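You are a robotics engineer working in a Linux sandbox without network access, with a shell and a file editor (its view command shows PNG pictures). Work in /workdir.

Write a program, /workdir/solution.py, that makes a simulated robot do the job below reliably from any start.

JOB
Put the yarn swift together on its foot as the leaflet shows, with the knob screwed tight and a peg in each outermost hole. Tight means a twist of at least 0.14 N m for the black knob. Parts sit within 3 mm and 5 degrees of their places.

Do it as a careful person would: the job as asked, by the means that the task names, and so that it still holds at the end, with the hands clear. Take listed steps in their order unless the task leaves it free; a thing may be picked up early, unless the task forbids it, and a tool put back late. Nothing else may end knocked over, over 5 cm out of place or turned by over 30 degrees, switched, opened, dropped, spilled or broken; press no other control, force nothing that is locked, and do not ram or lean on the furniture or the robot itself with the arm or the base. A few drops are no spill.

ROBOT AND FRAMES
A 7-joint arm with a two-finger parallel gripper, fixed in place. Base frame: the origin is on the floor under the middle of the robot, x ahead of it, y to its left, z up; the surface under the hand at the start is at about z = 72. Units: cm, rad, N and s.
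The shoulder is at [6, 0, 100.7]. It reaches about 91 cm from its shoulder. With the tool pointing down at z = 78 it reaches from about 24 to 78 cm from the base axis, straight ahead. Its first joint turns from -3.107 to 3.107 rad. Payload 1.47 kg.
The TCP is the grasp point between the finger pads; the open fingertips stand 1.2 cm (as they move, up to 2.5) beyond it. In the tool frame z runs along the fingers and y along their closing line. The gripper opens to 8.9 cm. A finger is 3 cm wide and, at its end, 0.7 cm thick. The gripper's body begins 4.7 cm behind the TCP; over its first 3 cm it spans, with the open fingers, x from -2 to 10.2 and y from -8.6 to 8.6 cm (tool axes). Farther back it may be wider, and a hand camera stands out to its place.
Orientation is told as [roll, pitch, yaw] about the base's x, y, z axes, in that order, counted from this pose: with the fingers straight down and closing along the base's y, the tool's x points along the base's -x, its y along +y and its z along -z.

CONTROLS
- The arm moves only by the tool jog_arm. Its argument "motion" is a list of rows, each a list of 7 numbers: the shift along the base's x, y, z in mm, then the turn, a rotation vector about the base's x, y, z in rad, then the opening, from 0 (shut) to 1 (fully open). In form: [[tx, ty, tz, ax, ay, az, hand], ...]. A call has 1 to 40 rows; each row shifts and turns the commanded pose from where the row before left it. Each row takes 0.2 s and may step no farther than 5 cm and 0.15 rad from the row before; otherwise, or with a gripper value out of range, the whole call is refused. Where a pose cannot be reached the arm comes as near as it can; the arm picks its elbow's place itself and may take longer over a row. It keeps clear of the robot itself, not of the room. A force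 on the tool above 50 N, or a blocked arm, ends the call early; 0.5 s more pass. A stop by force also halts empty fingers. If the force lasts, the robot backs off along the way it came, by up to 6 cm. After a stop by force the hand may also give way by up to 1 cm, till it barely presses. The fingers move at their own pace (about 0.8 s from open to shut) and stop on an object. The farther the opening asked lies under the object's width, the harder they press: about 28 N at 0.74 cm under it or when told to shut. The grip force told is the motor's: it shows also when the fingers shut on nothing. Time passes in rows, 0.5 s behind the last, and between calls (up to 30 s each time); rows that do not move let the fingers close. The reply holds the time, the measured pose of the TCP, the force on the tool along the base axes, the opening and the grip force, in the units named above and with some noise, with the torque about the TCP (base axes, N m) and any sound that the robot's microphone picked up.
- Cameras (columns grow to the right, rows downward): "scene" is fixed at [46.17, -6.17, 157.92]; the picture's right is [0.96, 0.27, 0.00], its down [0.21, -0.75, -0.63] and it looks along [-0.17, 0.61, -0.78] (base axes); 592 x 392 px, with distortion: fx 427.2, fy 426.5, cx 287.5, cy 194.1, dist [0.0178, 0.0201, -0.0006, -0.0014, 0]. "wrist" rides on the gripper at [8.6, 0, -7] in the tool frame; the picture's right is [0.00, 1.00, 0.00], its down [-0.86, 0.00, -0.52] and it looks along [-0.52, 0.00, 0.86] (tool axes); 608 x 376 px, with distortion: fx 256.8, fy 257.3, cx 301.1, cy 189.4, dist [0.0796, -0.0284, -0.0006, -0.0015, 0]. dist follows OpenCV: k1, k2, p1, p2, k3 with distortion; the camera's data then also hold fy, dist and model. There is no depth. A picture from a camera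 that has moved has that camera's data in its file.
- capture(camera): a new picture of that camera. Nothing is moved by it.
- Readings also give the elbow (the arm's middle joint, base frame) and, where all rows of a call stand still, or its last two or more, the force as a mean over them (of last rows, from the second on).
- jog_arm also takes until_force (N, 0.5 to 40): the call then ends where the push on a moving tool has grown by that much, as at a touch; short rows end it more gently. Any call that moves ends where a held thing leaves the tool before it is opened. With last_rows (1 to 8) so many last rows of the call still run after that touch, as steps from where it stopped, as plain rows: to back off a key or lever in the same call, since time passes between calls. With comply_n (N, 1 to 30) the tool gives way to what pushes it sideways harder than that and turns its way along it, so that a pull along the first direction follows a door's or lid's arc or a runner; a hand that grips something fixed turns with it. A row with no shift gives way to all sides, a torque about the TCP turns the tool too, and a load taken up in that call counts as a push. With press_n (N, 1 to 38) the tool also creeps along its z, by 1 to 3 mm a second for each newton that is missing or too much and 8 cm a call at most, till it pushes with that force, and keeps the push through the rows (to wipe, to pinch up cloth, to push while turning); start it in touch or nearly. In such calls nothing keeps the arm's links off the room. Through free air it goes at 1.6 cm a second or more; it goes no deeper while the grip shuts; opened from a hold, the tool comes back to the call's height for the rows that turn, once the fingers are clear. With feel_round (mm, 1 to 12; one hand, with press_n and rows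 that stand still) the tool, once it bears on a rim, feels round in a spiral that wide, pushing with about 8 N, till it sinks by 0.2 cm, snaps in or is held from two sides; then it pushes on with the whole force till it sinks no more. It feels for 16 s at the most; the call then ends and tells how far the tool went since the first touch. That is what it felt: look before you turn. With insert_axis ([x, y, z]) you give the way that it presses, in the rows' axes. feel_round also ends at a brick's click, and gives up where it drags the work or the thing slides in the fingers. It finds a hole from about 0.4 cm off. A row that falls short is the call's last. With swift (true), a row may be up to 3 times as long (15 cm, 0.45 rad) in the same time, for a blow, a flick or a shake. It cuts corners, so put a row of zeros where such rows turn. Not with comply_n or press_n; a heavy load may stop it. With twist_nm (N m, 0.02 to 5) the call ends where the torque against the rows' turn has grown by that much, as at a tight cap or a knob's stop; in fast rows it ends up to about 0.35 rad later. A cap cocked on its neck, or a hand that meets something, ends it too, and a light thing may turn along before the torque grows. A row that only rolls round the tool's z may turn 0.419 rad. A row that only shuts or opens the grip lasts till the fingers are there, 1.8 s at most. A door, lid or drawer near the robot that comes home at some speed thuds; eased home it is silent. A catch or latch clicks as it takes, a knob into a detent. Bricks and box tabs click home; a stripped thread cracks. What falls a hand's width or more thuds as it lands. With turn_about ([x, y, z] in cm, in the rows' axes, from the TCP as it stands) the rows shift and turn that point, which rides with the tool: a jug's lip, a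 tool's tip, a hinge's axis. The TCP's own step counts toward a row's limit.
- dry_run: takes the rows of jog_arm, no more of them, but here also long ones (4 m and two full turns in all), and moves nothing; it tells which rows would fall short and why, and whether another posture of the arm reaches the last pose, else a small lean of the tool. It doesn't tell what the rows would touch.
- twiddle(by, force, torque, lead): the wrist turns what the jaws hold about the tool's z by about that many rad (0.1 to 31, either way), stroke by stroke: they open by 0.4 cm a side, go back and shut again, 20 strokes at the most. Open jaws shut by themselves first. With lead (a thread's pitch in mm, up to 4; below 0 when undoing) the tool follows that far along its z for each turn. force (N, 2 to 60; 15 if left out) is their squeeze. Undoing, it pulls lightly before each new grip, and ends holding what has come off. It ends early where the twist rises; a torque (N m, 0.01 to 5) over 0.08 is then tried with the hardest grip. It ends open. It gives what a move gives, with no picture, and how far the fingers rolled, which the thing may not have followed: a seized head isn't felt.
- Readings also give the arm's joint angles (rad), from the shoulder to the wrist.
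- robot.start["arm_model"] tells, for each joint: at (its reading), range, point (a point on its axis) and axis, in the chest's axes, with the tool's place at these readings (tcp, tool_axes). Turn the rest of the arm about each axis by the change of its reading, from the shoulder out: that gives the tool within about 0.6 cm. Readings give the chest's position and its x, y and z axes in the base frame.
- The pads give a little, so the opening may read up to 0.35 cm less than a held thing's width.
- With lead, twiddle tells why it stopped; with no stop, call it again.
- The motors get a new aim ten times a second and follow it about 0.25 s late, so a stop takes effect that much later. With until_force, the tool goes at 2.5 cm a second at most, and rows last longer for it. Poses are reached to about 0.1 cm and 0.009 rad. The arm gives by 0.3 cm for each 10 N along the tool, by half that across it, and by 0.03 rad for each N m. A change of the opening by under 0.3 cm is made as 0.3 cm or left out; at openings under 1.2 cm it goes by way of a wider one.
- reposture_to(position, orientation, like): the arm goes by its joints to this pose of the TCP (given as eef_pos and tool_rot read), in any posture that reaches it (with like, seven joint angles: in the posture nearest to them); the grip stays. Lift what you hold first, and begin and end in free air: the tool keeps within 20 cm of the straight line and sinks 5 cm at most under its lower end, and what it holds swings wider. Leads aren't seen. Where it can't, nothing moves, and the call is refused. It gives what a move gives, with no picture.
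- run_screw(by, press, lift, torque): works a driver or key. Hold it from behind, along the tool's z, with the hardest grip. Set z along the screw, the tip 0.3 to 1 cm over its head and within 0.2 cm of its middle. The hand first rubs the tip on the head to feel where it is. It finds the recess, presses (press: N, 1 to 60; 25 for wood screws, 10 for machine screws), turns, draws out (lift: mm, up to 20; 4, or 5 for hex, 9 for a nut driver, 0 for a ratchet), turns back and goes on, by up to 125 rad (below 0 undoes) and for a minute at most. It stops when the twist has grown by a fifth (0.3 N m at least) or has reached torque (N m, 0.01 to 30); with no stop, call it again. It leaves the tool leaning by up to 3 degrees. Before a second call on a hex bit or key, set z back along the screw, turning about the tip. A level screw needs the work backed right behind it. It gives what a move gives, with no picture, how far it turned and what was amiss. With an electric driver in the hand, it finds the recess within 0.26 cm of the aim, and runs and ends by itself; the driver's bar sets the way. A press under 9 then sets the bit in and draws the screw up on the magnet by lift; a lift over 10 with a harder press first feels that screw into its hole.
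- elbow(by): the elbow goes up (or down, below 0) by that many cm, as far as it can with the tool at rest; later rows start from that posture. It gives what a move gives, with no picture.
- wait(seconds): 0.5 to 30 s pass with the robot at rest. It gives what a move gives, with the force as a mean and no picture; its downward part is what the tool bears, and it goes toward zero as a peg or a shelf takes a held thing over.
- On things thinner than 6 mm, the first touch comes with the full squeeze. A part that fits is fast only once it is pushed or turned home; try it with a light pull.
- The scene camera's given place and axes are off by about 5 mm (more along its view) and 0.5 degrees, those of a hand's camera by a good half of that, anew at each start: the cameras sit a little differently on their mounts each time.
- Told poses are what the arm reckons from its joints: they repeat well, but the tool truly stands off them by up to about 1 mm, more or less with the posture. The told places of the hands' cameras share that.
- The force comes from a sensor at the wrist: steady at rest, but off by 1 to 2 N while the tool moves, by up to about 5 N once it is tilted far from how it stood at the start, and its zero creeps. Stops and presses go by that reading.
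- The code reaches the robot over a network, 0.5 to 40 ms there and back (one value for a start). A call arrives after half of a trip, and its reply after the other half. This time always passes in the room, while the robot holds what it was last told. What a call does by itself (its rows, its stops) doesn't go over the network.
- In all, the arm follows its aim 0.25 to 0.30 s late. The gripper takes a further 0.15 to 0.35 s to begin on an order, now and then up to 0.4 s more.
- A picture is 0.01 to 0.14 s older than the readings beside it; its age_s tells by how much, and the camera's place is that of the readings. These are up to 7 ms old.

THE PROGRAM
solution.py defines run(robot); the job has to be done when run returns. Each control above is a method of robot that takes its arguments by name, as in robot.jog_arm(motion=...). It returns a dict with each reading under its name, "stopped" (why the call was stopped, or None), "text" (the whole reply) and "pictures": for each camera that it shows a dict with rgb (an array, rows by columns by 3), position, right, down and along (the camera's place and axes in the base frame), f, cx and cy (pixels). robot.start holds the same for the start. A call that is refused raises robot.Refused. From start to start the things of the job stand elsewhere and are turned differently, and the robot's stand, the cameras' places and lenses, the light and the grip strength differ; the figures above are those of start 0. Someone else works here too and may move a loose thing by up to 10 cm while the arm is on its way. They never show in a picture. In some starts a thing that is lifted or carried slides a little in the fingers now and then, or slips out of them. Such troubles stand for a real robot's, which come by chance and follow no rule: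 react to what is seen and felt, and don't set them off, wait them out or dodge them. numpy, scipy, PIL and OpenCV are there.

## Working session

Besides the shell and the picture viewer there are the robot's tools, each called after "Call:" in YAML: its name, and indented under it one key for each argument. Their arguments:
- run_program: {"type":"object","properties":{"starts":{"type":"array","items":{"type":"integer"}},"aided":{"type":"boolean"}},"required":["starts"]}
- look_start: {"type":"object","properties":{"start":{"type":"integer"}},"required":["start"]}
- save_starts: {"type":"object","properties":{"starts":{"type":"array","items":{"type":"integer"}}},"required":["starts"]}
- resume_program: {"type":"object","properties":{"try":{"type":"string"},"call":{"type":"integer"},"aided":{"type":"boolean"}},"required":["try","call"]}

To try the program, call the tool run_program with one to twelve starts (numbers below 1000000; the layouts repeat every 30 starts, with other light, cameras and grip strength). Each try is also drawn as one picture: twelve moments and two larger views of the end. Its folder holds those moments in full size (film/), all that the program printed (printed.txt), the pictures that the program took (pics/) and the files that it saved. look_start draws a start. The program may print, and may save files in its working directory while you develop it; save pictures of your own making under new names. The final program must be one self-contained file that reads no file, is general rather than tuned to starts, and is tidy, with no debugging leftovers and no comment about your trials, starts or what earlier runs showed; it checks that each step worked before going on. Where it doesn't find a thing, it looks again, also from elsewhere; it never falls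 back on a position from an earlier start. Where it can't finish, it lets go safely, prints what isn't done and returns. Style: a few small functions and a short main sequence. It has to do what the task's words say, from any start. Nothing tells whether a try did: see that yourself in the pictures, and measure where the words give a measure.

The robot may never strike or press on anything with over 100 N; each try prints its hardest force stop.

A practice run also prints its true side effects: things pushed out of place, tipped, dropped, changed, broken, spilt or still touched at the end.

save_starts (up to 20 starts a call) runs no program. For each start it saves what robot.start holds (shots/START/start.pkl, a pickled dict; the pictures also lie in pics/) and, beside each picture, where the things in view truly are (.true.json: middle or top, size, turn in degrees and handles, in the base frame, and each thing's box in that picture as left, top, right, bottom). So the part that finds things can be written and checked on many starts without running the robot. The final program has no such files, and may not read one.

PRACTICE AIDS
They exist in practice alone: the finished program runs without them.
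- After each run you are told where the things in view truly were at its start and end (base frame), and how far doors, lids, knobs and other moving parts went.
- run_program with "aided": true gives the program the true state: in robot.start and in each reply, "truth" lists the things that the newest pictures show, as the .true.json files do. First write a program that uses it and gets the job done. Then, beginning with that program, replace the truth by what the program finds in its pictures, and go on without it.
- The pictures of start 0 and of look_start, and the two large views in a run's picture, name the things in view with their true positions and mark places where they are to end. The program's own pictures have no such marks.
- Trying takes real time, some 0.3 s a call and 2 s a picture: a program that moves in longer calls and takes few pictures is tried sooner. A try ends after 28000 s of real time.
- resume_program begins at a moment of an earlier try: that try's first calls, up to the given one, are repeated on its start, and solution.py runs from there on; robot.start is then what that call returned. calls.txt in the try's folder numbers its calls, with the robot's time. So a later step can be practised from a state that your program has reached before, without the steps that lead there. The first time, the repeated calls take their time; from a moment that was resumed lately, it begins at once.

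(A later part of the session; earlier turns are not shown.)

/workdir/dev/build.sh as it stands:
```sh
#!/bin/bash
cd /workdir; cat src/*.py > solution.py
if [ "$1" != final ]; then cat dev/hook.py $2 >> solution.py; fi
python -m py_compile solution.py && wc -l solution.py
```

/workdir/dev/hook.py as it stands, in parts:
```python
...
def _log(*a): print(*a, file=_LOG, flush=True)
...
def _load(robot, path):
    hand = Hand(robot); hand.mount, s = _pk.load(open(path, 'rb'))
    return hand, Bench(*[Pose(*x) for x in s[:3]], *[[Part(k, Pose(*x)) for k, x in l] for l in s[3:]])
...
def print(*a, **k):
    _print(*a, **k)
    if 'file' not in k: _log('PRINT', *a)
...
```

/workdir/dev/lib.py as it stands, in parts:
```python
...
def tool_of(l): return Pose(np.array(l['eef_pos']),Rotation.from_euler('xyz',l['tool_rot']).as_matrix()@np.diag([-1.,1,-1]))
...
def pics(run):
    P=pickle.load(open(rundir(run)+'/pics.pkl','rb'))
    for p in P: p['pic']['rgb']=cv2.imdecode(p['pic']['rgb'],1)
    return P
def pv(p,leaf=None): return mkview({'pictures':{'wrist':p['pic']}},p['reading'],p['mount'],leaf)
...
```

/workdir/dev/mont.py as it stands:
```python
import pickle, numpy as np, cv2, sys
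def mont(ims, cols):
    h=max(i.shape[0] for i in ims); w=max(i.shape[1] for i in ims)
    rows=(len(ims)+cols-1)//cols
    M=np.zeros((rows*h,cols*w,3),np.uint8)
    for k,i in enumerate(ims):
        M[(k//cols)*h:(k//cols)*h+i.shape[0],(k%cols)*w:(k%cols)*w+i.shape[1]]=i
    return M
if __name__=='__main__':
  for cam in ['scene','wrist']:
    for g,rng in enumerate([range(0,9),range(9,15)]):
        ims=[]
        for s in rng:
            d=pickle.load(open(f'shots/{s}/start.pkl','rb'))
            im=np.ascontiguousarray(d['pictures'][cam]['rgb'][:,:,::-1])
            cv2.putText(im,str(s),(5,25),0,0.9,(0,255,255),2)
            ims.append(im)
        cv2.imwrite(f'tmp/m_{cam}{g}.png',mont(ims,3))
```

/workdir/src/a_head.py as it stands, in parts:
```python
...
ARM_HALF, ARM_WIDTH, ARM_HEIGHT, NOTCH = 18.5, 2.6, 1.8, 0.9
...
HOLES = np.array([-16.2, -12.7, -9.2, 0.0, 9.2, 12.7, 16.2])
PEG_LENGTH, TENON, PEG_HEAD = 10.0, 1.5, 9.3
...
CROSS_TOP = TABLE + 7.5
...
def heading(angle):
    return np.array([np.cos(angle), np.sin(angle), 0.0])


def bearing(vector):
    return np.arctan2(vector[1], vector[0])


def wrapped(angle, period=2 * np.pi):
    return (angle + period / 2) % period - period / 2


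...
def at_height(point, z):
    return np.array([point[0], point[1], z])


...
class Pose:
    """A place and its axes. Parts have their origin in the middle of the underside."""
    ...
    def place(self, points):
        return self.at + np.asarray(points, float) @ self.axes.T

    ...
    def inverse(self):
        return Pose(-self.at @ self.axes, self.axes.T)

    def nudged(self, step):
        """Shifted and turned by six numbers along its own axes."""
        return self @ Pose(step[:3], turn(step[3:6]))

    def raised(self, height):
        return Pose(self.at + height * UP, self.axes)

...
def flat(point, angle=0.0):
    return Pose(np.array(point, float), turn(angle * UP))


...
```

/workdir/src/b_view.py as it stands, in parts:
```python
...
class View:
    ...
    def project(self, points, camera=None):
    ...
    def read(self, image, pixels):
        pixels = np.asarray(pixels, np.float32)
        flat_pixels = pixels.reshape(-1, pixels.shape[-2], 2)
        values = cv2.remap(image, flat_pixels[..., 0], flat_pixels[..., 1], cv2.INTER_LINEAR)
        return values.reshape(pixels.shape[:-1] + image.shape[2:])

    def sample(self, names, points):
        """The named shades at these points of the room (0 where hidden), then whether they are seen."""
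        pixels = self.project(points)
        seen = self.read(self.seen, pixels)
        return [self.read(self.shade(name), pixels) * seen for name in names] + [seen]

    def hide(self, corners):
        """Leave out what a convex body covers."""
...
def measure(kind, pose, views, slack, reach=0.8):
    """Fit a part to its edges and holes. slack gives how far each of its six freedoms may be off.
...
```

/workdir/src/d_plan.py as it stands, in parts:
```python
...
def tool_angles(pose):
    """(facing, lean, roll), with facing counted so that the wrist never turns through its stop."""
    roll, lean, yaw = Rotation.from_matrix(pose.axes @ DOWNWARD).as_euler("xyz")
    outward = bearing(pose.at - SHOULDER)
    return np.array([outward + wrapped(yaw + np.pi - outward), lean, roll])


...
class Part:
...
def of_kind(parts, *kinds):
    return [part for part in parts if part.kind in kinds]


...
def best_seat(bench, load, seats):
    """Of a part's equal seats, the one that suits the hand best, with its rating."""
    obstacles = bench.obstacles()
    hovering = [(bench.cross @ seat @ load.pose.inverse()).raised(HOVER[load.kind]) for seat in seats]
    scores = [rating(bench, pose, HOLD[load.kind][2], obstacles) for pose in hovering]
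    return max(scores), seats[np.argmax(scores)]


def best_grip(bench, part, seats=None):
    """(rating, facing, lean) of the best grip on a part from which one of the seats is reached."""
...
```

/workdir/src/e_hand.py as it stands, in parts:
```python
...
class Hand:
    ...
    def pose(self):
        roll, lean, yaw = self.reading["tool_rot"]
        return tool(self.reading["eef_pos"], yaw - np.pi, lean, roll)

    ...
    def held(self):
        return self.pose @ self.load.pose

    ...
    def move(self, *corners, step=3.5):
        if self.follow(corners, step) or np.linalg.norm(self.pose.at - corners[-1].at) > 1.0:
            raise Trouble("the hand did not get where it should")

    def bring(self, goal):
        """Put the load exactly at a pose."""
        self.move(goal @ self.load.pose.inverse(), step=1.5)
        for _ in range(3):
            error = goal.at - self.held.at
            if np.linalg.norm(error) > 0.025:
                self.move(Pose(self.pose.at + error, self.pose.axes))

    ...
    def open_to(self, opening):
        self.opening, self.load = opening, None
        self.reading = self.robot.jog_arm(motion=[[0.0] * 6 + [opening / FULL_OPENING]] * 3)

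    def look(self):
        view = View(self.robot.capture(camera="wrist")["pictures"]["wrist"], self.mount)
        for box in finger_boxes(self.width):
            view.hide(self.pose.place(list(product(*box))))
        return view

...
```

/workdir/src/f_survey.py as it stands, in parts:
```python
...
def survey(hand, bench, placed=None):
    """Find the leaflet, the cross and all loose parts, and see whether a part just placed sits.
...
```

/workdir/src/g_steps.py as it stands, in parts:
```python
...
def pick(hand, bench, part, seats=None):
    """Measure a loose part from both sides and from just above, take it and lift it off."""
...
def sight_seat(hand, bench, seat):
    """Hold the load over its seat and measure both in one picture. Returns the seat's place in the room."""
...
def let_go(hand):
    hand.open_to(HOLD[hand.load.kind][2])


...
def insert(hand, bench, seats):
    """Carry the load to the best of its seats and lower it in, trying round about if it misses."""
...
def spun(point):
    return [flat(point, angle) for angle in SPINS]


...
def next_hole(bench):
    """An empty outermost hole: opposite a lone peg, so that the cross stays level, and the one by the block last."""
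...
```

```bash
cd /workdir && cat > dev/pegs.py <<'E'
import re,sys,glob
for run in sorted(glob.glob(f'/workdir/runs/{sys.argv[1]}*')):
    L=open(run+'/log.txt').read().split('STATE peg')[-1].split('\n'); out=[]; cur=''
    for l in L:
        m=re.search(r'peg at \[(.*?)\] face (\S+) arms (.*) pegs (.*)',l)
        if m:
            arms=eval(m[3]); sag=max([77.7-a[0] for a in arms]+[0]); 
            if not cur: cur=f"f{m[2]}:"
            cur+=f" {sag:.1f}"
        if 'drop_in' in l: out.append(cur+(' OK' if 'True' in l else ' miss')); cur=''
        if 'PRINT' in l: out.append(l[6:30])
        if 'heard' in l: out.append('HEARD'+l.split('heard')[1][:12])
        if 'is_seated False' in l and out[-1]!='NS': out.append('NS')
        if 'TOUCH' in l: out.append('touch')
    print(run.split('_')[-1], ' | '.join(out))
E
python dev/pegs.py 033
```

```text
start0 f-30: 0.0 0.1 0.0 0.0 OK | f120: 0.0 0.0 0.0 0.0 OK | f-120: 0.0 0.0 0.0 0.0 OK | f40: 0.0 0.0 0.0 0.0 OK | done
start1 f-41: 0.0 0.1 0.0 0.0 OK | f120: 0.0 0.0 0.0 0.0 OK | f-130: 0.0 0.0 0.0 0.0 OK | f30: 0.0 0.0 0.0 0.0 OK | done
start10 f-50: 0.0 0.0 0.4 OK | f99: 0.0 0.0 0.0 0.0 OK | f-149: 0.0 0.1 0.4 OK | NS | Not done: not found: peg
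start11 f10: 0.0 0.0 0.0 0.0 OK | NS | f-160: 0.0 0.0 0.0 0.0 OK | NS | Not done: not found: peg
start12 f-30: 0.0 0.0 0.0 0.0 OK | f130: 0.0 0.0 0.0 0.0 OK | f-120: 0.0 0.0 0.0 0.0 OK | f41: 0.0 0.0 0.0 0.0 OK | done
start13 f10: 0.0 0.0 0.0 0.0 OK | f-160: 0.0 0.0 0.0 0.0 OK | f-60: 0.0 0.0 0.0 0.0 OK | f90: 0.0 0.0 0.0 0.0 OK | done
start2 f-40: 0.0 0.0 0.0 0.0 OK | f110: 0.0 0.0 0.0 0.0 OK | f-131: 0.0 0.1 0.5 0.0 OK | HEARD: thud']   | NS | HEARD: thud']   | NS | Not done: not found: peg
start3 f-60: 0.0 0.0 0.0 0.0 OK | f79: 0.0 0.0 0.0 0.0 OK | f-160: 0.0 0.0 0.0 OK | f11: 0.0 0.0 0.0 0.0 OK | NS | done
start6 f10: 0.0 0.1 0.0 0.0 OK | f-170: 0.0 0.0 0.0 0.0 OK | f-70: 0.0 0.0 0.0 0.0 OK | f79: 0.0 0.1 miss | f80: 0.0 0.0 0.0 0.0 OK | done
start8 f-50: 0.0 0.0 0.0 0.0 OK | f100: 0.0 0.0 0.0 0.0 OK | f-140: 0.0 0.0 0.0 0.0 OK | f20: 0.0 0.0 0.0 0.0 OK | done
```

```bash
cd /workdir && grep -n 'peg at\|drop_in\|let_go peg\|thud\|jog_arm' runs/033_start2/log.txt | tail -16 | cut -c1-190; echo; sed -n '/STATE peg/,$p' runs/033_start2/log.txt | grep -A22 'face -131' | grep -v 'pic ' | head -24 | cut -c1-190; echo;  sed -n '/STATE peg/,$p' runs/033_start10/log.txt | grep  'peg at\|let_go\|measure pale\|sight_seat\|measure peg.*views 1' | cut -c1-190
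```

```text
210:  [174] jog_arm t=517.5 [44.09, 32.74, 88.36] F [0.5, 0.2, -0.4] w 1.68    
212:      peg at [0.02 0.05 0.19] face 110 arms [[77.7, 79.5], [77.7, 79.5]] pegs [(83.0, 0), (83.2, 1)]
214:    drop_in True
215:    let_go peg [43.96 32.73 78.19] F [0.5, 0.2, -0.4]
234:  [190] jog_arm t=549.7 [62.39, 40.46, 82.62] F [0.4, 0.2, -0.3] w 2.84    
242:      peg at [-0.07 -0.01  1.94] face -131 arms [[77.7, 79.5], [77.7, 79.5]] pegs [(85.1, 0), (83.0, 0), (83.0, 0)]
244:  [200] jog_arm t=569.0 [22.8, 41.4, 89.03] F [0.0, 0.3, 0.2] w 1.72    
246:      peg at [-0.06 -0.06  0.94] face -131 arms [[77.6, 79.7], [77.7, 79.5]] pegs [(84.1, 0), (83.0, 0), (83.0, 0)]
248:  [202] jog_arm t=571.5 [22.83, 41.43, 88.73] F [-0.3, 0.0, 0.3] w 1.72    
250:      peg at [-0.03 -0.03  0.64] face -131 arms [[77.2, 80.0], [77.6, 79.6]] pegs [(83.8, 0), (83.1, 2), (83.0, 2)]
252:  [204] jog_arm t=574.1 [22.83, 41.44, 88.32] F [0.3, 0.1, 0.2] w 1.72    
254:      peg at [-0.03 -0.02  0.23] face -131 arms [[77.7, 79.5], [77.7, 79.5]] pegs [(83.4, 5), (83.6, 14), (72.9, 90)]
256:    drop_in True
257:    let_go peg [22.81 41.47 78.23] F [0.3, 0.1, 0.2]
258:  [207] jog_arm t=577.7 [22.84, 41.42, 92.32] F [0.0, -0.1, -0.1] w 2.76  ['heard: thud']  
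291:  [226] jog_arm t=630.0 [22.76, 61.03, 105.96] F [0.5, 0.6, 0.2] w 8.88  ['heard: thud']  

      peg at [-0.07 -0.01  1.94] face -131 arms [[77.7, 79.5], [77.7, 79.5]] pegs [(85.1, 0), (83.0, 0), (83.0, 0)]
    measure pale [37.8  47.66 77.7 ] ang -157.5 tilt 0.1 moved [ 0.06 -0.07  0.  ] share 0.57 views 1 | err [ 0.   -0.04 -0.  ] truetilt 0
  [200] jog_arm t=569.0 [22.8, 41.4, 89.03] F [0.0, 0.3, 0.2] w 1.72    
      peg at [-0.06 -0.06  0.94] face -131 arms [[77.6, 79.7], [77.7, 79.5]] pegs [(84.1, 0), (83.0, 0), (83.0, 0)]
    measure pale [37.8  47.66 77.7 ] ang -157.6 tilt 0.3 moved [0. 0. 0.] share 0.56 views 1 | err [-0.   -0.05 -0.  ] truetilt 0
  [202] jog_arm t=571.5 [22.83, 41.43, 88.73] F [-0.3, 0.0, 0.3] w 1.72    
      peg at [-0.03 -0.03  0.64] face -131 arms [[77.2, 80.0], [77.6, 79.6]] pegs [(83.8, 0), (83.1, 2), (83.0, 2)]
    measure pale [37.8  47.66 77.7 ] ang -157.9 tilt 0.0 moved [0. 0. 0.] share 0.53 views 1 | err [ 0.   -0.04 -0.  ] truetilt 2
  [204] jog_arm t=574.1 [22.83, 41.44, 88.32] F [0.3, 0.1, 0.2] w 1.72    
      peg at [-0.03 -0.02  0.23] face -131 arms [[77.7, 79.5], [77.7, 79.5]] pegs [(83.4, 5), (83.6, 14), (72.9, 90)]
    measure pale [37.8  47.66 77.7 ] ang -157.6 tilt 0.1 moved [0. 0. 0.] share 0.03 views 1 | err [-0.   -0.04 -0.  ] truetilt 0
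    drop_in True
    let_go peg [22.81 41.47 78.23] F [0.3, 0.1, 0.2]
  [207] jog_arm t=577.7 [22.84, 41.42, 92.32] F [0.0, -0.1, -0.1] w 2.76  ['heard: thud']  
survey peg
    find_cross [18.]
    measure foot [37.72 47.73 72.  ] ang 0.0 tilt 0.0 moved [-0.01 -0.    0.  ] share 0.58 views 3 
    measure cross [37.78 47.71 77.7 ] ang 17.2 tilt 0.0 moved [ 0.06 -0.02  0.  ] share 0.78 views 3 | err [-0.12  0.01  0.  ] truetilt 0
    measure peg [33.   63.22 78.18] ang -112.8 tilt 0.4 moved [0.02 0.03 0.18] share 0.03 views 3 | err [27.83  3.95 10.28] truetilt 90
    is_seated False
    measure peg [42.59 32.23 78.64] ang -142.8 tilt 0.3 moved [ 0.01 -0.01  0.64] share 0.06 views 3 | err [10.31 -0.06 10.74] truetilt 90
    is_seated False
    measure peg [22.31 42.88 78.52] ang -112.8 tilt 0.4 moved [ 0.01 -0.04  0.52] share 0.08 views 3 | err [-9.96 10.56 10.62] truetilt 90
    is_seated False

    measure peg [66.27 27.42 72.5 ] ang 0.0 tilt 0.0 moved [-0.01 -0.    0.  ] share 0.96 views 1 | err [-0.03  0.02  0.  ] truetilt 0
    measure peg [43.01 52.12 82.01] ang -124.7 tilt 2.5 moved [-0.37  0.23  0.02] share 0.92 views 1 | err [-0.07 -0.07 -0.3 ] truetilt 2
    measure peg [43.01 52.12 82.01] ang -124.7 tilt 2.5 moved [-0.37  0.23  0.02] share 0.92 views 1 | err [-0.07 -0.07 -0.3 ] truetilt 2
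    sight_seat [44.09 52.86 78.  ] shift [0.   0.01 0.  ]
      peg at [-0.01 -0.01  1.81] face -50 arms [[77.7, 79.5], [77.7, 79.5]] pegs [(85.1, 1)]
    measure pale [48.33 37.18 77.7 ] ang 105.3 tilt 0.2 moved [-0.03  0.01  0.  ] share 0.54 views 1 | err [-0.07 -0.02 -0.  ] truetilt 0
      peg at [-0.09 -0.04  1.07] face -50 arms [[77.7, 79.5], [77.7, 79.5]] pegs [(84.3, 1)]
    measure pale [48.33 37.18 77.7 ] ang 105.5 tilt 0.4 moved [0. 0. 0.] share 0.46 views 1 | err [-0.07 -0.03 -0.  ] truetilt 0
      peg at [-0.04 -0.06  0.63] face -50 arms [[77.3, 80.0], [77.7, 79.6]] pegs [(83.9, 1)]
    measure pale [48.33 37.18 77.7 ] ang 105.1 tilt 1.1 moved [0. 0. 0.] share 0.49 views 1 | err [-0.08 -0.   -0.  ] truetilt 1
    let_go peg [44.01 52.83 78.99] F [0.2, -0.1, -0.3]
    measure peg [69.11 24.87 72.5 ] ang 0.0 tilt 0.0 moved [ 0.01 -0.01  0.  ] share 0.86 views 1 | err [0.01 0.07 0.  ] truetilt 0
    measure peg [52.18 21.13 81.98] ang -152.5 tilt 0.3 moved [0. 0. 0.] share 0.94 views 1 | err [-0.05  0.04 -0.02] truetilt 0
    measure peg [52.18 21.13 81.98] ang -152.5 tilt 0.3 moved [0. 0. 0.] share 0.94 views 1 | err [-0.05  0.04 -0.02] truetilt 0
    sight_seat [53.38 21.72 78.  ] shift [ 0.1 -0.2  0. ]
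      peg at [-0.05 -0.02  1.91] face 99 arms [[77.7, 79.5], [77.7, 79.5]] pegs [(84.9, 0), (83.0, 0)]
    measure pale [48.41 37.2  77.7 ] ang -72.5 tilt 0.4 moved [0.06 0.03 0.  ] share 0.60 views 1 | err [ 0.01  0.09 -0.  ] truetilt 0
      peg at [-0.04  0.01  0.98] face 99 arms [[77.7, 79.5], [77.7, 79.5]] pegs [(84.0, 0), (83.0, 0)]
    measure pale [48.41 37.2  77.7 ] ang -72.5 tilt 0.5 moved [0. 0. 0.] share 0.57 views 1 | err [ 0.01  0.09 -0.  ] truetilt 0
      peg at [-0.01  0.04  0.57] face 99 arms [[77.7, 79.5], [77.7, 79.5]] pegs [(83.6, 0), (83.0, 0)]
    measure pale [48.41 37.2  77.7 ] ang -72.6 tilt 0.5 moved [0. 0. 0.] share 0.56 views 1 | err [ 0.01  0.09 -0.  ] truetilt 0
      peg at [-0.02  0.02  0.25] face 99 arms [[77.7, 79.5], [77.7, 79.5]] pegs [(83.3, 0), (83.0, 0)]
    measure pale [48.41 37.2  77.7 ] ang -72.4 tilt 0.2 moved [0. 0. 0.] share 0.57 views 1 | err [ 0.01  0.1  -0.  ] truetilt 0
    let_go peg [53.36 21.74 78.25] F [0.2, 0.0, -0.3]
    measure peg [71.67 27.67 72.5 ] ang 0.0 tilt 0.0 moved [-0. -0.  0.] share 0.73 views 1 | err [0.07 0.07 0.  ] truetilt 0
    measure peg [31.61 32.07 82.03] ang -134.4 tilt 1.8 moved [-0.3   0.22  0.02] share 0.91 views 1 | err [-0.09  0.06 -0.17] truetilt 2
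    measure peg [31.61 32.07 82.03] ang -134.4 tilt 1.8 moved [-0.3   0.22  0.02] share 0.91 views 1 | err [-0.09  0.06 -0.17] truetilt 2
    sight_seat [32.79 32.77 78.  ] shift [-0.06  0.08  0.  ]
      peg at [ 0.01 -0.08  1.83] face -149 arms [[77.7, 79.5], [77.7, 79.5]] pegs [(85.0, 1), (83.0, 0), (83.0, 0)]
    measure pale [48.39 37.17 77.7 ] ang -164.2 tilt 0.0 moved [ 0.04 -0.    0.  ] share 0.73 views 1 | err [-0.01  0.07 -0.  ] truetilt 0
      peg at [ 0.   -0.07  0.97] face -149 arms [[77.7, 79.5], [77.6, 79.6]] pegs [(84.2, 1), (83.0, 0), (83.0, 0)]
    measure pale [48.39 37.17 77.7 ] ang -164.2 tilt 0.3 moved [0. 0. 0.] share 0.74 views 1 | err [-0.01  0.07 -0.  ] truetilt 0
      peg at [-0.02 -0.06  0.68] face -149 arms [[77.7, 79.5], [77.3, 80.0]] pegs [(83.9, 0), (83.0, 0), (83.0, 0)]
    measure pale [48.39 37.17 77.7 ] ang -164.3 tilt 0.6 moved [0. 0. 0.] share 0.74 views 1 | err [-0.02  0.07 -0.  ] truetilt 1
    let_go peg [32.81 32.72 78.9 ] F [0.3, 0.1, -0.7]
```

```bash
cd /workdir
grep STATE runs/033_start0/log.txt runs/033_start6/log.txt | grep peg; grep -B3 -A3 'slipped' runs/033_start11/log.txt runs/033_start13/log.txt runs/033_start1/log.txt | cut -c1-200
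cat > tmp/x.py <<'E'

def _run(robot):
    hand, bench = _load(robot, '/workdir/runs/033_start0/state_peg.pkl')
    rng = np.random.default_rng(1)
    def pegs():
        T = [t for c in ('scene', 'wrist') for t in robot.r.capture(camera=c)['truth'] if t['name'] == 'swift peg' and t['centre'][2] != 77.5]
        return sorted({(tuple(t['centre']), t['tilt']) for t in T})
    survey(hand, bench)
    for k in range(4):
        seats = spun(next_hole(bench))
        part = max(of_kind(bench.loose, 'peg'), key=lambda part: best_grip(bench, part, seats)[0])
        pick(hand, bench, part, seats)
        seat = best_seat(bench, hand.load, seats)[1]
        trials = [(0, 0), (0.12, 0), (-0.12, 0), (0, 0.12), (0.2, 0), (-0.2, 0)] if k >= 2 else [(0.15, 0), (-0.15, 0)]
        for n, (r, t) in enumerate(trials):
            goal = sight_seat(hand, bench, seat)
            a = bearing(goal.at - bench.cross.at); g2 = Pose(goal.at + r*heading(a) + t*heading(a+np.pi/2), goal.axes)
            hand.bring(g2.raised(1.9))
            hand.move(hand.pose.raised(CROSS_TOP - 0.2 - hand.held.at[2]), step=0.1)
            e = hand.held.at - goal.at; load = hand.load
            let_go(hand); robot.r.wait(seconds=1.0)
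            P = pegs(); _log('RES', k, (r, t), np.round([e @ heading(a), e @ heading(a+np.pi/2), e[2]], 2), [(p[0][2], p[1]) for p in P])
            if any(abs(p[0][2] - 83) > 0.15 for p in P): _log('RES', P); return
            if n == len(trials) - 1: break
            q = measure('peg', Pose(goal.at, goal.axes), [hand.look()], [.3, .3, 0, 0, 0, 0], 0.4)[0]
            hand.move(Pose(q.at, goal.axes) @ hand.as_gripped.inverse(), step=0.3)
            hand.open_to(0.0); hand.load = Part('peg', hand.as_gripped)
            hand.move(hand.pose.raised(2.2), step=0.1)
            P = pegs()
            if sum(abs(p[0][2] - 83) > 0.15 for p in P) > 1: _log('RES lift', P); return
        hand.move(hand.pose.raised(4.0), step=1.0)
        survey(hand, bench, Part('peg', seat))
E
dev/build.sh dev tmp/x.py
```

```text
runs/033_start0/log.txt:STATE peg 124
runs/033_start6/log.txt:STATE peg 127
runs/033_start11/log.txt-  [26] jog_arm t=60.2 [39.2, 28.59, 75.64] F [-0.1, 0.1, 0.2] w 4.79    
runs/033_start11/log.txt-insert
runs/033_start11/log.txt-  [29] jog_arm t=65.0 [38.27, 31.38, 84.67] F [-0.2, 0.1, -0.1] w 0.0 stopped in row 4: the held thing left the tool   
runs/033_start11/log.txt:PRINT a part slipped out of the fingers; looking again
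runs/033_start11/log.txt-survey
runs/033_start11/log.txt-  [31] pic 12 [17.12, 55.33, 106.02] [0.0, -0.003, -0.776]
runs/033_start11/log.txt-  [33] pic 13 [33.55, 47.67, 106.0] [-0.001, 0.118, -2.351]
--
runs/033_start13/log.txt-  [78] jog_arm t=177.1 [21.7, 54.79, 74.77] F [-0.6, -0.2, 0.0] w 4.22    
runs/033_start13/log.txt-insert
runs/033_start13/log.txt-  [81] jog_arm t=181.7 [20.87, 53.78, 84.73] F [0.1, -0.5, -0.4] w 0.0 stopped in row 4: the held thing left the tool   
runs/033_start13/log.txt:PRINT a part slipped out of the fingers; looking again
runs/033_start13/log.txt-survey
runs/033_start13/log.txt-  [83] pic 26 [20.75, 44.94, 105.99] [0.0, 0.004, -0.787]
runs/033_start13/log.txt-  [85] pic 27 [37.16, 37.01, 106.07] [0.0, 0.117, -2.349]
--
runs/033_start1/log.txt-  [97] jog_arm t=233.8 [24.68, 75.4, 75.14] F [-0.2, -0.1, -0.1] w 4.22    
runs/033_start1/log.txt-insert
runs/033_start1/log.txt-  [100] jog_arm t=239.2 [18.22, 68.92, 85.06] F [-0.2, -0.1, 0.0] w 0.0 stopped in row 8: the held thing left the tool ['heard: thud']  
runs/033_start1/log.txt:PRINT a part slipped out of the fingers; looking again
runs/033_start1/log.txt-survey
runs/033_start1/log.txt-  [102] pic 32 [23.72, 60.66, 106.04] [0.0, 0.003, -0.785]
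runs/033_start1/log.txt-  [104] pic 33 [40.68, 54.9, 105.97] [-0.003, 0.115, -2.356]
1263 solution.py
```

Call:
resume_program:
  try: "033_start0"
  call: 124
  aided: true

```text
start 0: the program ran to its end; ended at 473 s after 24 calls; force stops 0; side effects: sw peg2 on the floor; picture: runs/034_start0/film.png
truly, at the start (base frame, cm): brass washer middle [39.5, 27.6, 73.4], turned -49.0 degrees; dark swift arm middle [20.6, 54.2, 72.9], turned -18.0 degrees; pale swift arm middle [19.4, 80.5, 72.9], turned -40.0 degrees; swift peg middle [53.5, 37.2, 77.5], turned -49.0 degrees; swift peg middle [51.0, 40.1, 77.5], turned -49.0 degrees; swift peg middle [50.6, 34.7, 77.5], turned -49.0 degrees; swift peg middle [48.1, 37.6, 77.5], turned -49.0 degrees; black knob middle [24.1, 33.7, 73.0], turned 82.0 degrees; peg board middle [42.9, 30.5, 73.0], turned -49.0 degrees
truly, at the end (base frame, cm): dark swift arm middle [30.7, 47.8, 78.6], turned 15.0 degrees; pale swift arm middle [30.7, 47.8, 78.6], turned -75.0 degrees; swift peg middle [53.5, 37.2, 77.5], turned -49.0 degrees; swift peg middle [51.0, 40.1, 77.5], turned -49.0 degrees; swift peg middle [48.1, 37.6, 77.5], turned -49.0 degrees; black knob middle [30.8, 47.7, 80.6], turned 57.0 degrees; leaflet middle [53.8, 63.0, 85.3], turned -43.0 degrees; peg board middle [42.9, 30.5, 73.0], turned -49.0 degrees
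truly, parts that move: light switch rocker turns from -7 (shut) to 7 (open) degrees: 7 at the start, 7 to 7 on the way, 7 at the end
```

```bash
cd /workdir && grep 'RES\|thud\|Error\|Trouble' runs/034_start0/log.txt | cut -c1-250; echo; sed -n '/STATE peg/,$p' runs/033_start11/log.txt | grep -A12 'is_seated False' | grep -v 'pic \|foot' | cut -c1-200 | head -40
```

```text
RES 0 (0.15, 0) [0.16 0.02 1.31] [(22.4, 96)]
RES [((-3.8, 70.5, 22.4), 96)]

    is_seated False
    sight peg [47.36 38.97 72.5 ]  [-0.04 -0.03  0.  ] ; [49.98 36.21 72.5 ]  [-0.02 -0.09  0.  ] ; [50.11 41.59 72.5 ]  [ 0.01 -0.01  0.  ] ;
    find_cross [134.]
    measure cross [34.26 44.19 77.7 ] ang 134.6 tilt 0.0 moved [0.05 0.05 0.  ] share 0.75 views 3 | err [-0.04 -0.01  0.  ] truetilt 0
    measure peg [45.81 55.6  78.06] ang -125.4 tilt 0.1 moved [0.01 0.03 0.06] share 0.35 views 3 | err [ 0.01 -0.09  0.06] truetilt 0
    is_seated False
    sight peg [47.37 38.96 72.5 ]  [-0.03 -0.04  0.  ] ; [49.99 36.18 72.5 ]  [-0.01 -0.12  0.  ] ; [50.12 41.57 72.5 ]  [ 0.02 -0.03  0.  ] ;
    find_cross [134.]
    measure cross [34.25 44.19 77.7 ] ang 134.6 tilt 0.0 moved [0.05 0.07 0.  ] share 0.78 views 3 | err [-0.05 -0.01  0.  ] truetilt 0
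    measure peg [45.79 55.57 78.  ] ang -125.4 tilt 0.0 moved [0. 0. 0.] share 0.00 views 3 | err [-0.01 -0.13  0.  ] truetilt 0
    is_seated False
    sight peg [47.35 38.95 72.5 ]  [-0.05 -0.05  0.  ] ; [49.97 36.2  72.5 ]  [-0.03 -0.1   0.  ] ; [50.11 41.59 72.5 ]  [ 0.01 -0.01  0.  ] ;
    find_cross [134.]
    measure cross [34.25 44.2  77.7 ] ang 134.6 tilt 0.0 moved [0.05 0.05 0.  ] share 0.76 views 3 | err [-0.05 -0.    0.  ] truetilt 0
    measure peg [45.78 55.6  77.97] ang -125.4 tilt 0.3 moved [ 0.    0.03 -0.03] share 0.75 views 3 | err [-0.01 -0.07 -0.03] truetilt 0
    is_seated True
    sight peg [47.36 38.96 72.5 ]  [-0.04 -0.04  0.  ] ; [50.1  41.61 72.5 ]  [-0.    0.01  0.  ] ; [49.96 36.22 72.5 ]  [-0.04 -0.08  0.  ] ;
pick peg
--
    is_seated False
    measure peg [22.75 32.84 78.03] ang -115.4 tilt 0.0 moved [0.04 0.01 0.03] share 0.89 views 3 | err [-0.05 -0.07  0.03] truetilt 0
    is_seated True
    sight peg [47.36 38.96 72.5 ]  [-0.04 -0.04  0.  ] ; [49.98 36.22 72.5 ]  [-0.02 -0.08  0.  ] ;
    find_cross [134.]
    measure cross [34.26 44.19 77.7 ] ang 134.6 tilt 0.0 moved [0.05 0.06 0.  ] share 0.75 views 3 | err [-0.04 -0.01  0.  ] truetilt 0
    measure peg [22.76 32.83 78.04] ang -115.4 tilt 0.2 moved [0.04 0.01 0.04] share 0.91 views 3 | err [-0.03 -0.08  0.04] truetilt 0
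    is_seated True
    sight peg [47.36 38.95 72.5 ]  [-0.04 -0.05  0.  ] ; [49.98 36.2  72.5 ]  [-0.02 -0.1   0.  ] ;
```

```bash
cd /workdir; python - <<'E'
import re,glob,numpy as np
np.set_printoptions(suppress=True,precision=3,linewidth=200)
R=[]
for f in sorted(glob.glob('runs/033_*/log.txt')):
    for m in re.finditer(r'peg at \[(.*?)\] face (\S+)',open(f).read()): R.append([*map(float,m[1].split())])
R=np.array(R)
for lo,hi in ((1.6,2.2),(.85,1.2),(.45,.8),(0,.4)):
    r=R[(R[:,2]>lo)&(R[:,2]<hi)]; print(len(r),r.mean(0),r.std(0),np.percentile(np.hypot(r[:,0],r[:,1]),[50,90,100]))
E
grep -h 'measure peg.*views 1' runs/033_start2/log.txt | cut -c1-170 | tail -3
python - <<'E'
import sys; sys.path.insert(0,'/workdir/dev')
from lib import *
P=pics('runs/033_start0'); ims=[]
for i,p in enumerate(P):
    v=pv(p)
    for t in p['truth'] or []:
        if t['name']=='black knob' and np.linalg.norm(v.camera.at-t['centre'])<22:
            c=v.project(np.array(t['centre'])).astype(int)
            if 40<c[0]<568 and 40<c[1]<336:
                im=p['pic']['rgb'][c[1]-40:c[1]+40,c[0]-40:c[0]+40,::-1]
                ims.append(cv2.resize((255*(im/255.)**0.55).astype(np.uint8)[::-1,::-1],None,fx=3,fy=3,interpolation=cv2.INTER_CUBIC))
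print(len(ims)); ims=ims[:4]+ims[-4:]
cv2.imwrite('tmp/a.png',np.vstack([np.hstack(ims[:4]),np.hstack(ims[4:])]))
E
```

```text
37 [ 0.002 -0.008  1.898] [0.036 0.037 0.043] [0.045 0.075 0.089]
37 [-0.     0.003  1.012] [0.036 0.039 0.058] [0.041 0.087 0.098]
36 [0.012 0.008 0.6  ] [0.031 0.036 0.038] [0.044 0.071 0.092]
33 [0.02  0.018 0.197] [0.036 0.033 0.035] [0.045 0.082 0.13 ]
    measure peg [62.53 40.34 72.5 ] ang 0.0 tilt 0.0 moved [0.01 0.02 0.  ] share 0.77 views 1 | err [0.03 0.04 0.  ] truetilt 0
    measure peg [23.04 40.08 82.1 ] ang -107.5 tilt 3.8 moved [ 0.57 -0.17  0.07] share 0.94 views 1 | err [-0.09 -0.12 -0.21] truetilt 4
    measure peg [23.04 40.08 82.1 ] ang -107.5 tilt 3.8 moved [ 0.57 -0.17  0.07] share 0.94 views 1 | err [-0.09 -0.12 -0.21] truetilt 4
3Traceback (most recent call last):
  File "<stdin>", line 13, in <module>
    return _nx.concatenate(arrs, 0, dtype=dtype, casting=casting)
           ~~~~~~~~~~~~~~~^^^^^^^^^^^^^^^^^^^^^^^^^^^^^^^^^^^^^^^
ValueError: all the input array dimensions except for the concatenation axis must match exactly, but along dimension 1, the array at index 0 has size 960 and the array at index 1 has size 480
```

View /workdir/tmp/a.png

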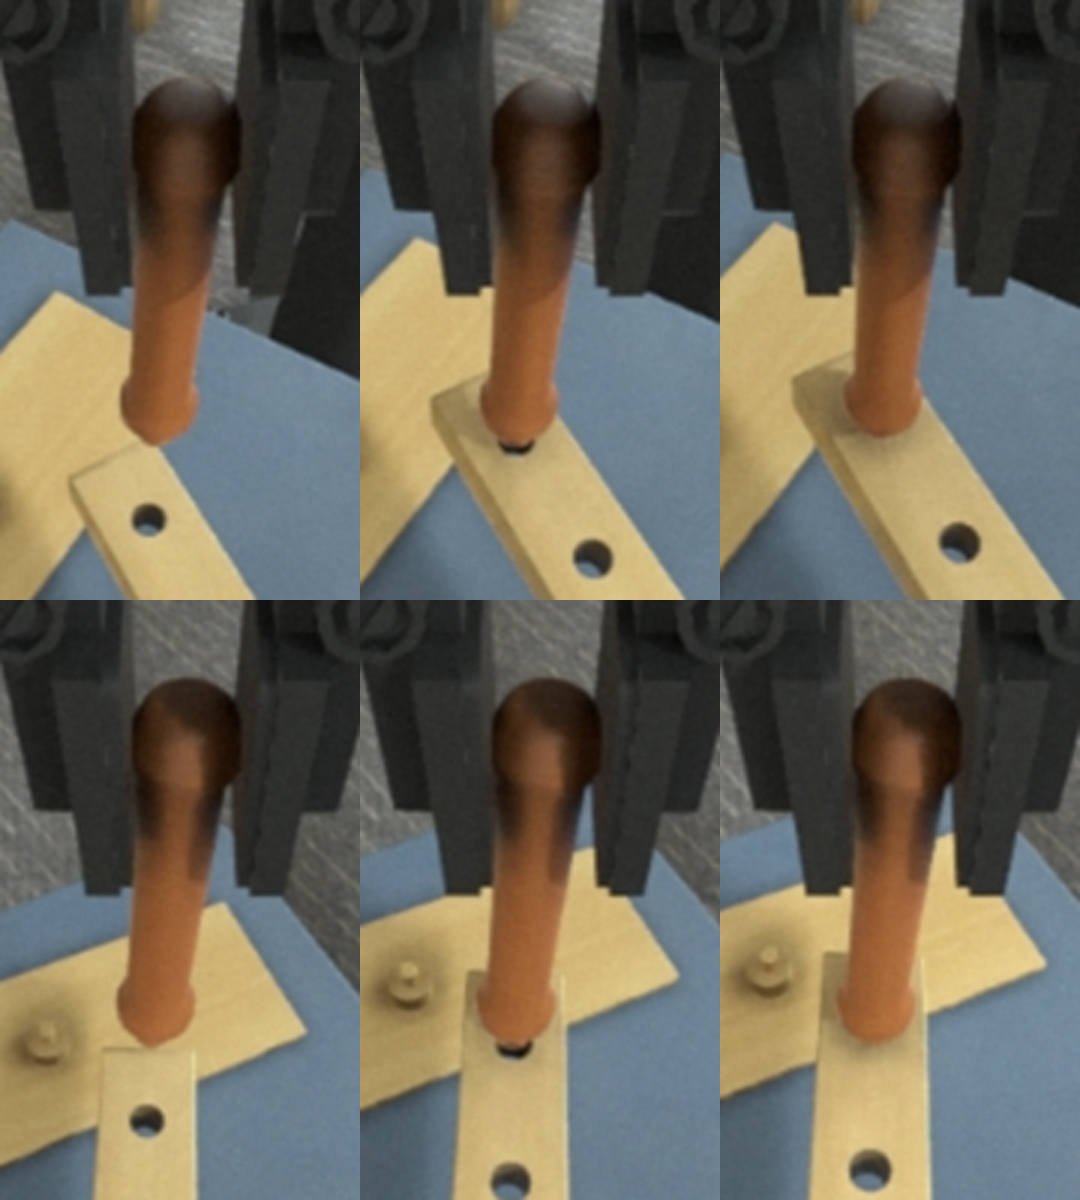

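```bash
cd /workdir && python - <<'E'
import sys; sys.path.insert(0,'/workdir/dev')
from lib import *
ims=[]
for run in ('033_start0','033_start6','033_start8'):
  for i,p in enumerate(pics('runs/'+run)):
    v=pv(p)
    for t in p['truth'] or []:
        if t['name']=='black knob' and np.linalg.norm(v.camera.at-t['centre'])<24:
            c=v.project(np.array(t['centre'])).astype(int)
            if 36<c[0]<572 and 36<c[1]<340:
                im=p['pic']['rgb'][c[1]-36:c[1]+36,c[0]-36:c[0]+36,::-1]
                ims.append(cv2.resize((255*(im/255.)**0.55).astype(np.uint8)[::-1,::-1],None,fx=3,fy=3,interpolation=cv2.INTER_CUBIC))
print(len(ims)); ims=(ims*2)[:10]
cv2.imwrite('tmp/a.png',np.vstack([np.hstack(ims[:5]),np.hstack(ims[5:])]))
E
```

```text
17
```

View /workdir/tmp/a.png

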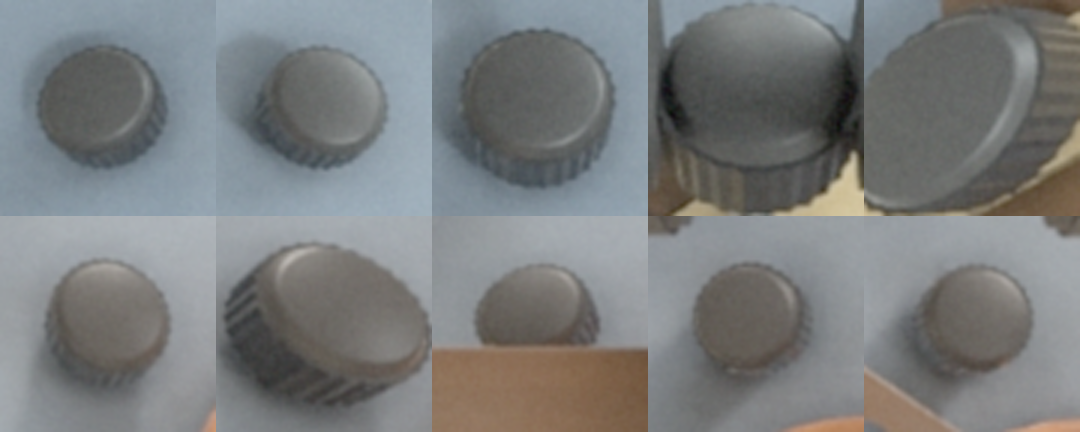

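```bash
cd /workdir && cat > tmp/ds.py <<'E'
import sys; sys.path.insert(0,'/workdir/dev')
from lib import *
D=[]
for run in sorted(glob.glob('runs/033_*'))+['runs/031_start0']:
    P=pics(run); ref=None
    for i,p in enumerate(P):
        if not (p['load'] and p['load'][0]=='peg'): ref=None; continue
        h=held(p)
        if h.at[2]>80.2: ref=None; continue
        A=[t for t in p['truth'] if 'arm' in t['name'] and 'yaw' in t]
        if not A: continue
        hub=at_height(np.mean([t['centre'] for t in A],0),77.7); b=bearing(h.at-hub)
        t=min(A,key=lambda t:abs(wrapped(np.radians(t['yaw']+90)-b,np.pi)))
        if abs(wrapped(np.radians(t['yaw']+90)-b,np.pi))>.2: continue
        if h.at[2]>79.6: ref=p; continue
        if ref is None: continue
        D.append((run[5:],i,{k:ref[k] for k in ('pic','reading','mount','load')},{k:p[k] for k in ('pic','reading','mount','load')},hub,bearing(held(ref).at-hub),(t['foot_top_z'][1]-t['foot_top_z'][0]-1.8)/2*16.2/18.5, t['name'][:4]))
pickle.dump(D,open('data/sag.pkl','wb')); print(len(D))
E
python tmp/ds.py; cat > tmp/t.py <<'E'
import sys; sys.path.insert(0,'/workdir/dev')
from lib import *
D=pickle.load(open('data/sag.pkl','rb'))
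def past(p):
    v=pv(p); v.hide(held(p).place(list(product((-1.0, 1.0), (-1.0, 1.0), (0.0, PEG_LENGTH))))); return v
def sag_between(before, after, arm):
    x, y = np.meshgrid(np.arange(6, 18.8, 0.07), np.arange(-1.55, 1.6, 0.07))
    top = np.dstack([x, y, np.full_like(x, ARM_HEIGHT)])
    def pattern(view, pose):
        red, warm, seen = view.sample(["wood", "warm"], pose.place(top))
        return np.dstack([red, warm]), seen
    was, seen = pattern(before, arm)
    def change(x):
        now, seen_now = pattern(after, arm.nudged(np.array([x[2], 0, 0, 0, x[0] / HOLES[-1], x[1] / HOLES[-1]])))
        d = (now - was) * (seen * seen_now > 0.99)[..., None]
        d = cv2.GaussianBlur(d, (0, 0), 1) - cv2.GaussianBlur(d, (0, 0), 4)
        return np.sqrt(np.sum(np.log1p((d / 0.05) ** 2)) / np.sum(seen * seen_now)) + W * x[2] ** 2
    from scipy.optimize import minimize
    fits = [minimize(change, [s, 0, 0], method="Powell", options={"xtol": 0.01, "ftol": 1e-3}, bounds=[(-0.3, 1), (-0.4, 0.4), (-0.15, 0.15)]) for s in (0,)]
    return min(fits, key=lambda f: f.fun).x
for W in (0.5,3):
  R=[]; t0=time.time()
  for run,i,a,b,hub,ang,true,name in D:
    x=sag_between(past(a),past(b),flat(hub,ang)); R.append((true,*x))
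    if abs(x[0]-true)>0.13 or true>0.2 and W==3: print(run,i,name,round(np.degrees(wrapped(tool_angles(tool_of(b['reading']))[0]-ang))),np.round(true,2),x)
  R=np.array(R); z=R[R[:,0]<0.03]; print(W,len(z),z[:,1].mean(),z[:,1].std(),np.sort(z[:,1])[-4:],(time.time()-t0)/len(D))
E
python tmp/t.py
```

```text
136
033_start0 44 dark -30 -0.0 [ 0.14 -0.01  0.02]
033_start1 54 dark -41 0.13 [-0.27 -0.02 -0.01]
033_start1 55 dark -41 -0.0 [-0.26 -0.05 -0.02]
033_start1 56 dark -41 -0.0 [-0.18 -0.08 -0.05]
033_start11 51 pale 10 -0.0 [ 0.19  0.02 -0.01]
033_start12 47 dark -30 -0.0 [ 0.16  0.05 -0.04]
033_start2 66 dark -130 -0.0 [ 0.99 -0.4  -0.12]
033_start6 43 pale 10 -0.0 [ 0.13 -0.03  0.03]
033_start6 44 pale 10 -0.0 [ 0.19 -0.    0.  ]
031_start0 23 pale 148 0.26 [ 0.03 -0.13  0.04]
0.5 112 0.030926990797162608 0.11117080590217616 [0.16 0.19 0.19 0.99] 0.10105114474016078
033_start0 44 dark -30 -0.0 [ 0.17 -0.01  0.01]
033_start1 54 dark -41 0.13 [-0.28 -0.02 -0.01]
033_start1 55 dark -41 -0.0 [-0.25 -0.05 -0.02]
033_start1 56 dark -41 -0.0 [-0.2  -0.08 -0.04]
033_start10 50 dark -50 0.39 [ 0.34 -0.04 -0.03]
033_start10 71 pale -149 0.39 [ 0.38  0.01 -0.03]
033_start11 50 pale 10 -0.0 [0.16 0.02 0.01]
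033_start11 51 pale 10 -0.0 [ 0.19  0.02 -0.01]
033_start2 65 dark -130 0.44 [ 0.38 -0.03 -0.08]
033_start2 66 dark -130 -0.0 [ 0.99 -0.4  -0.05]
033_start6 43 pale 10 -0.0 [ 0.14 -0.04  0.02]
033_start6 44 pale 10 -0.0 [ 0.18 -0.    0.  ]
031_start0 5 pale 120 0.66 [ 0.57 -0.03 -0.02]
031_start0 11 pale 121 0.7 [ 0.62 -0.03 -0.01]
031_start0 14 pale 119 0.57 [ 0.53 -0.05  0.01]
031_start0 20 pale 149 0.48 [ 0.43  0.06 -0.01]
031_start0 23 pale 148 0.26 [ 0.04 -0.13  0.03]
031_start0 26 pale 150 0.48 [0.42 0.1  0.04]
031_start0 29 pale 149 0.57 [ 0.5  -0.   -0.02]
031_start0 35 pale -179 0.39 [ 0.36 -0.06  0.01]
031_start0 41 pale -179 0.48 [ 0.43  0.01 -0.  ]
031_start0 44 pale 180 0.48 [ 0.38  0.01 -0.02]
031_start0 56 pale 81 0.22 [ 0.2 -0.  -0. ]
3 112 0.03244497365624906 0.11165763308314196 [0.17 0.18 0.19 0.99] 0.10397277860080495
```

```bash
cd /workdir && cat > tmp/t.py <<'E'
import sys; sys.path.insert(0,'/workdir/dev')
from lib import *
from scipy.optimize import minimize
D=pickle.load(open('data/sag.pkl','rb'))
def past(p):
    v=pv(p); v.hide(held(p).place(list(product((-1.0, 1.0), (-1.0, 1.0), (0.0, PEG_LENGTH))))); return v
def sag_between(before, after, arm):
    x, y = np.meshgrid(np.arange(X0, XE, 0.07), np.arange(-M, M+.01, 0.07))
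    top = np.dstack([x, y, np.full_like(x, ARM_HEIGHT)])
    def pattern(view, pose):
        red, warm, seen = view.sample(["wood", "warm"], pose.place(top))
        return np.dstack([red, warm]), seen
    was, seen = pattern(before, arm)
    def change(x):
        now, seen_now = pattern(after, arm.nudged(np.array([x[2], 0, 0, 0, x[0] / HOLES[-1], x[1] / HOLES[-1]])))
        both = (seen * seen_now > 0.99)
        d = (now - was) * both[..., None]
        d = cv2.GaussianBlur(d, (0, 0), 1) - cv2.GaussianBlur(d, (0, 0), 4)
        return np.sqrt(np.sum(np.log1p((d / S) ** 2)) / both.sum()) + W * x[2] ** 2
    return minimize(change, [0, 0, 0], method="Powell", options={"xtol": 0.01, "ftol": 1e-3}, bounds=[(-0.3, 1), (-0.4, 0.4), (-0.15, 0.15)]).x
V=[(past(d[2]),past(d[3])) for d in D]
for X0,XE,M,S,W in ((-18.8,18.8,1.55,.05,3),(-18.8,18.6,1.4,.05,3),(3,18.6,1.4,.05,3),(3,18.4,1.2,.05,3),(-18.8,18.6,1.4,.15,3),(-18.8,18.4,1.2,.05,3)):
  R=[]; out=[]
  for (run,i,a,b,hub,ang,true,name),(va,vb) in zip(D,V):
    if (run,i) in (('033_start2',66),('031_start0',23)): continue
    x=sag_between(va,vb,flat(hub,ang)); R.append((true,*x))
    if abs(x[0]-true*.9)>0.12: out.append(f"{run[9:]}:{i} {true:.2f} {x[0]:.2f};")
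  R=np.array(R); z=R[R[:,0]<0.03]; s=R[R[:,0]>.2]; print((X0,XE,M,S,W),np.round([z[:,1].mean(),z[:,1].std(),(s[:,1]/s[:,0]).mean(),(s[:,1]/s[:,0]).min()],3),*out)
E
python tmp/t.py
```

```text
(-18.8, 18.8, 1.55, 0.05, 3) [0.05 0.09 0.87 0.75] 0:44 -0.00 0.20; 0:75 -0.00 0.12; 0:76 -0.00 0.16; 0:77 -0.00 0.22; 1:54 0.13 -0.30; 1:55 -0.00 -0.27; 1:56 -0.00 -0.23; 1:77 -0.00 0.20; 1:78 -0.00 0.30; 11:50 -0.00 0.22; 11:51 -0.00 0.20; 13:50 -0.00 0.13; 2:42 -0.00 0.21; 2:43 -0.00 0.32; 2:44 -0.00 0.16; 3:53 -0.00 0.14; 3:54 -0.00 0.22; 3:55 -0.00 0.21; 3:76 -0.00 0.15; 6:43 -0.00 0.19; 6:44 -0.00 0.22;
(-18.8, 18.6, 1.4, 0.05, 3) [0.04 0.09 0.91 0.78] 0:44 -0.00 0.16; 0:76 -0.00 0.17; 0:77 -0.00 0.24; 1:54 0.13 -0.21; 1:55 -0.00 -0.28; 1:56 -0.00 -0.19; 1:77 -0.00 0.26; 1:78 -0.00 0.36; 11:50 -0.00 0.20; 11:51 -0.00 0.18; 12:48 -0.00 0.13; 12:49 -0.00 0.13; 13:83 -0.00 0.12; 2:42 -0.00 0.20; 2:43 -0.00 0.28; 2:44 -0.00 0.18; 3:53 -0.00 0.16; 3:54 -0.00 0.21; 3:55 -0.00 0.16; 3:76 -0.00 0.12; 6:44 -0.00 0.18; 8:76 -0.00 0.13;
(3, 18.6, 1.4, 0.05, 3) [0.01 0.07 0.92 0.81] 1:54 0.13 -0.30; 1:55 -0.00 -0.24; 1:56 -0.00 -0.29; 12:48 -0.00 0.15; 12:49 -0.00 0.12; 3:76 -0.00 0.13; 0:86 -0.00 -0.24;
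(3, 18.4, 1.2, 0.05, 3) [0.06 0.13 0.95 0.78] 0:44 -0.00 0.16; 1:54 0.13 -0.16; 1:55 -0.00 0.84; 1:87 -0.00 0.17; 1:88 -0.00 0.18; 1:89 -0.00 -0.18; 11:50 -0.00 0.20; 12:49 -0.00 0.15; 2:42 -0.00 0.28; 2:43 -0.00 0.21; 6:43 -0.00 0.28; 6:44 -0.00 0.17; 6:75 0.09 0.23; 6:79 -0.00 0.15; 6:80 -0.00 0.18; 8:76 -0.00 0.15; 0:77 -0.00 0.53; 0:83 -0.00 0.50; 0:86 -0.00 0.63; 0:89 0.09 0.88;
(-18.8, 18.6, 1.4, 0.15, 3) [0.04 0.09 0.9  0.7 ] 0:44 -0.00 0.18; 0:77 -0.00 0.16; 1:54 0.13 -0.25; 1:55 -0.00 -0.26; 1:56 -0.00 -0.27; 1:77 -0.00 0.25; 1:78 -0.00 0.34; 11:50 -0.00 0.19; 11:51 -0.00 0.19; 12:48 -0.00 0.13; 12:49 -0.00 0.13; 13:50 -0.00 0.13; 13:82 -0.00 0.13; 13:83 -0.00 0.12; 2:42 -0.00 0.20; 2:43 -0.00 0.29; 2:44 -0.00 0.20; 3:53 -0.00 0.16; 3:54 -0.00 0.22; 3:55 -0.00 0.24; 3:76 -0.00 0.14; 6:44 -0.00 0.18; 0:38 -0.00 0.13;
(-18.8, 18.4, 1.2, 0.05, 3) [0.06 0.11 0.94 0.77] 0:44 -0.00 0.16; 0:64 -0.00 0.18; 0:75 -0.00 0.12; 0:76 -0.00 0.20; 0:77 -0.00 0.24; 1:54 0.13 -0.26; 1:56 -0.00 -0.22; 1:77 -0.00 0.32; 1:78 -0.00 0.45; 1:88 -0.00 -0.15; 11:50 -0.00 0.21; 13:50 -0.00 0.24; 13:81 -0.00 0.14; 13:82 -0.00 0.20; 13:83 -0.00 0.12; 2:42 -0.00 0.24; 2:43 -0.00 0.35; 2:44 -0.00 0.44; 3:53 -0.00 0.17; 3:54 -0.00 0.24; 3:55 -0.00 0.29; 3:76 -0.00 0.13; 6:43 -0.00 0.24; 6:44 -0.00 0.19; 6:80 -0.00 0.14; 8:76 -0.00 0.14;
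```

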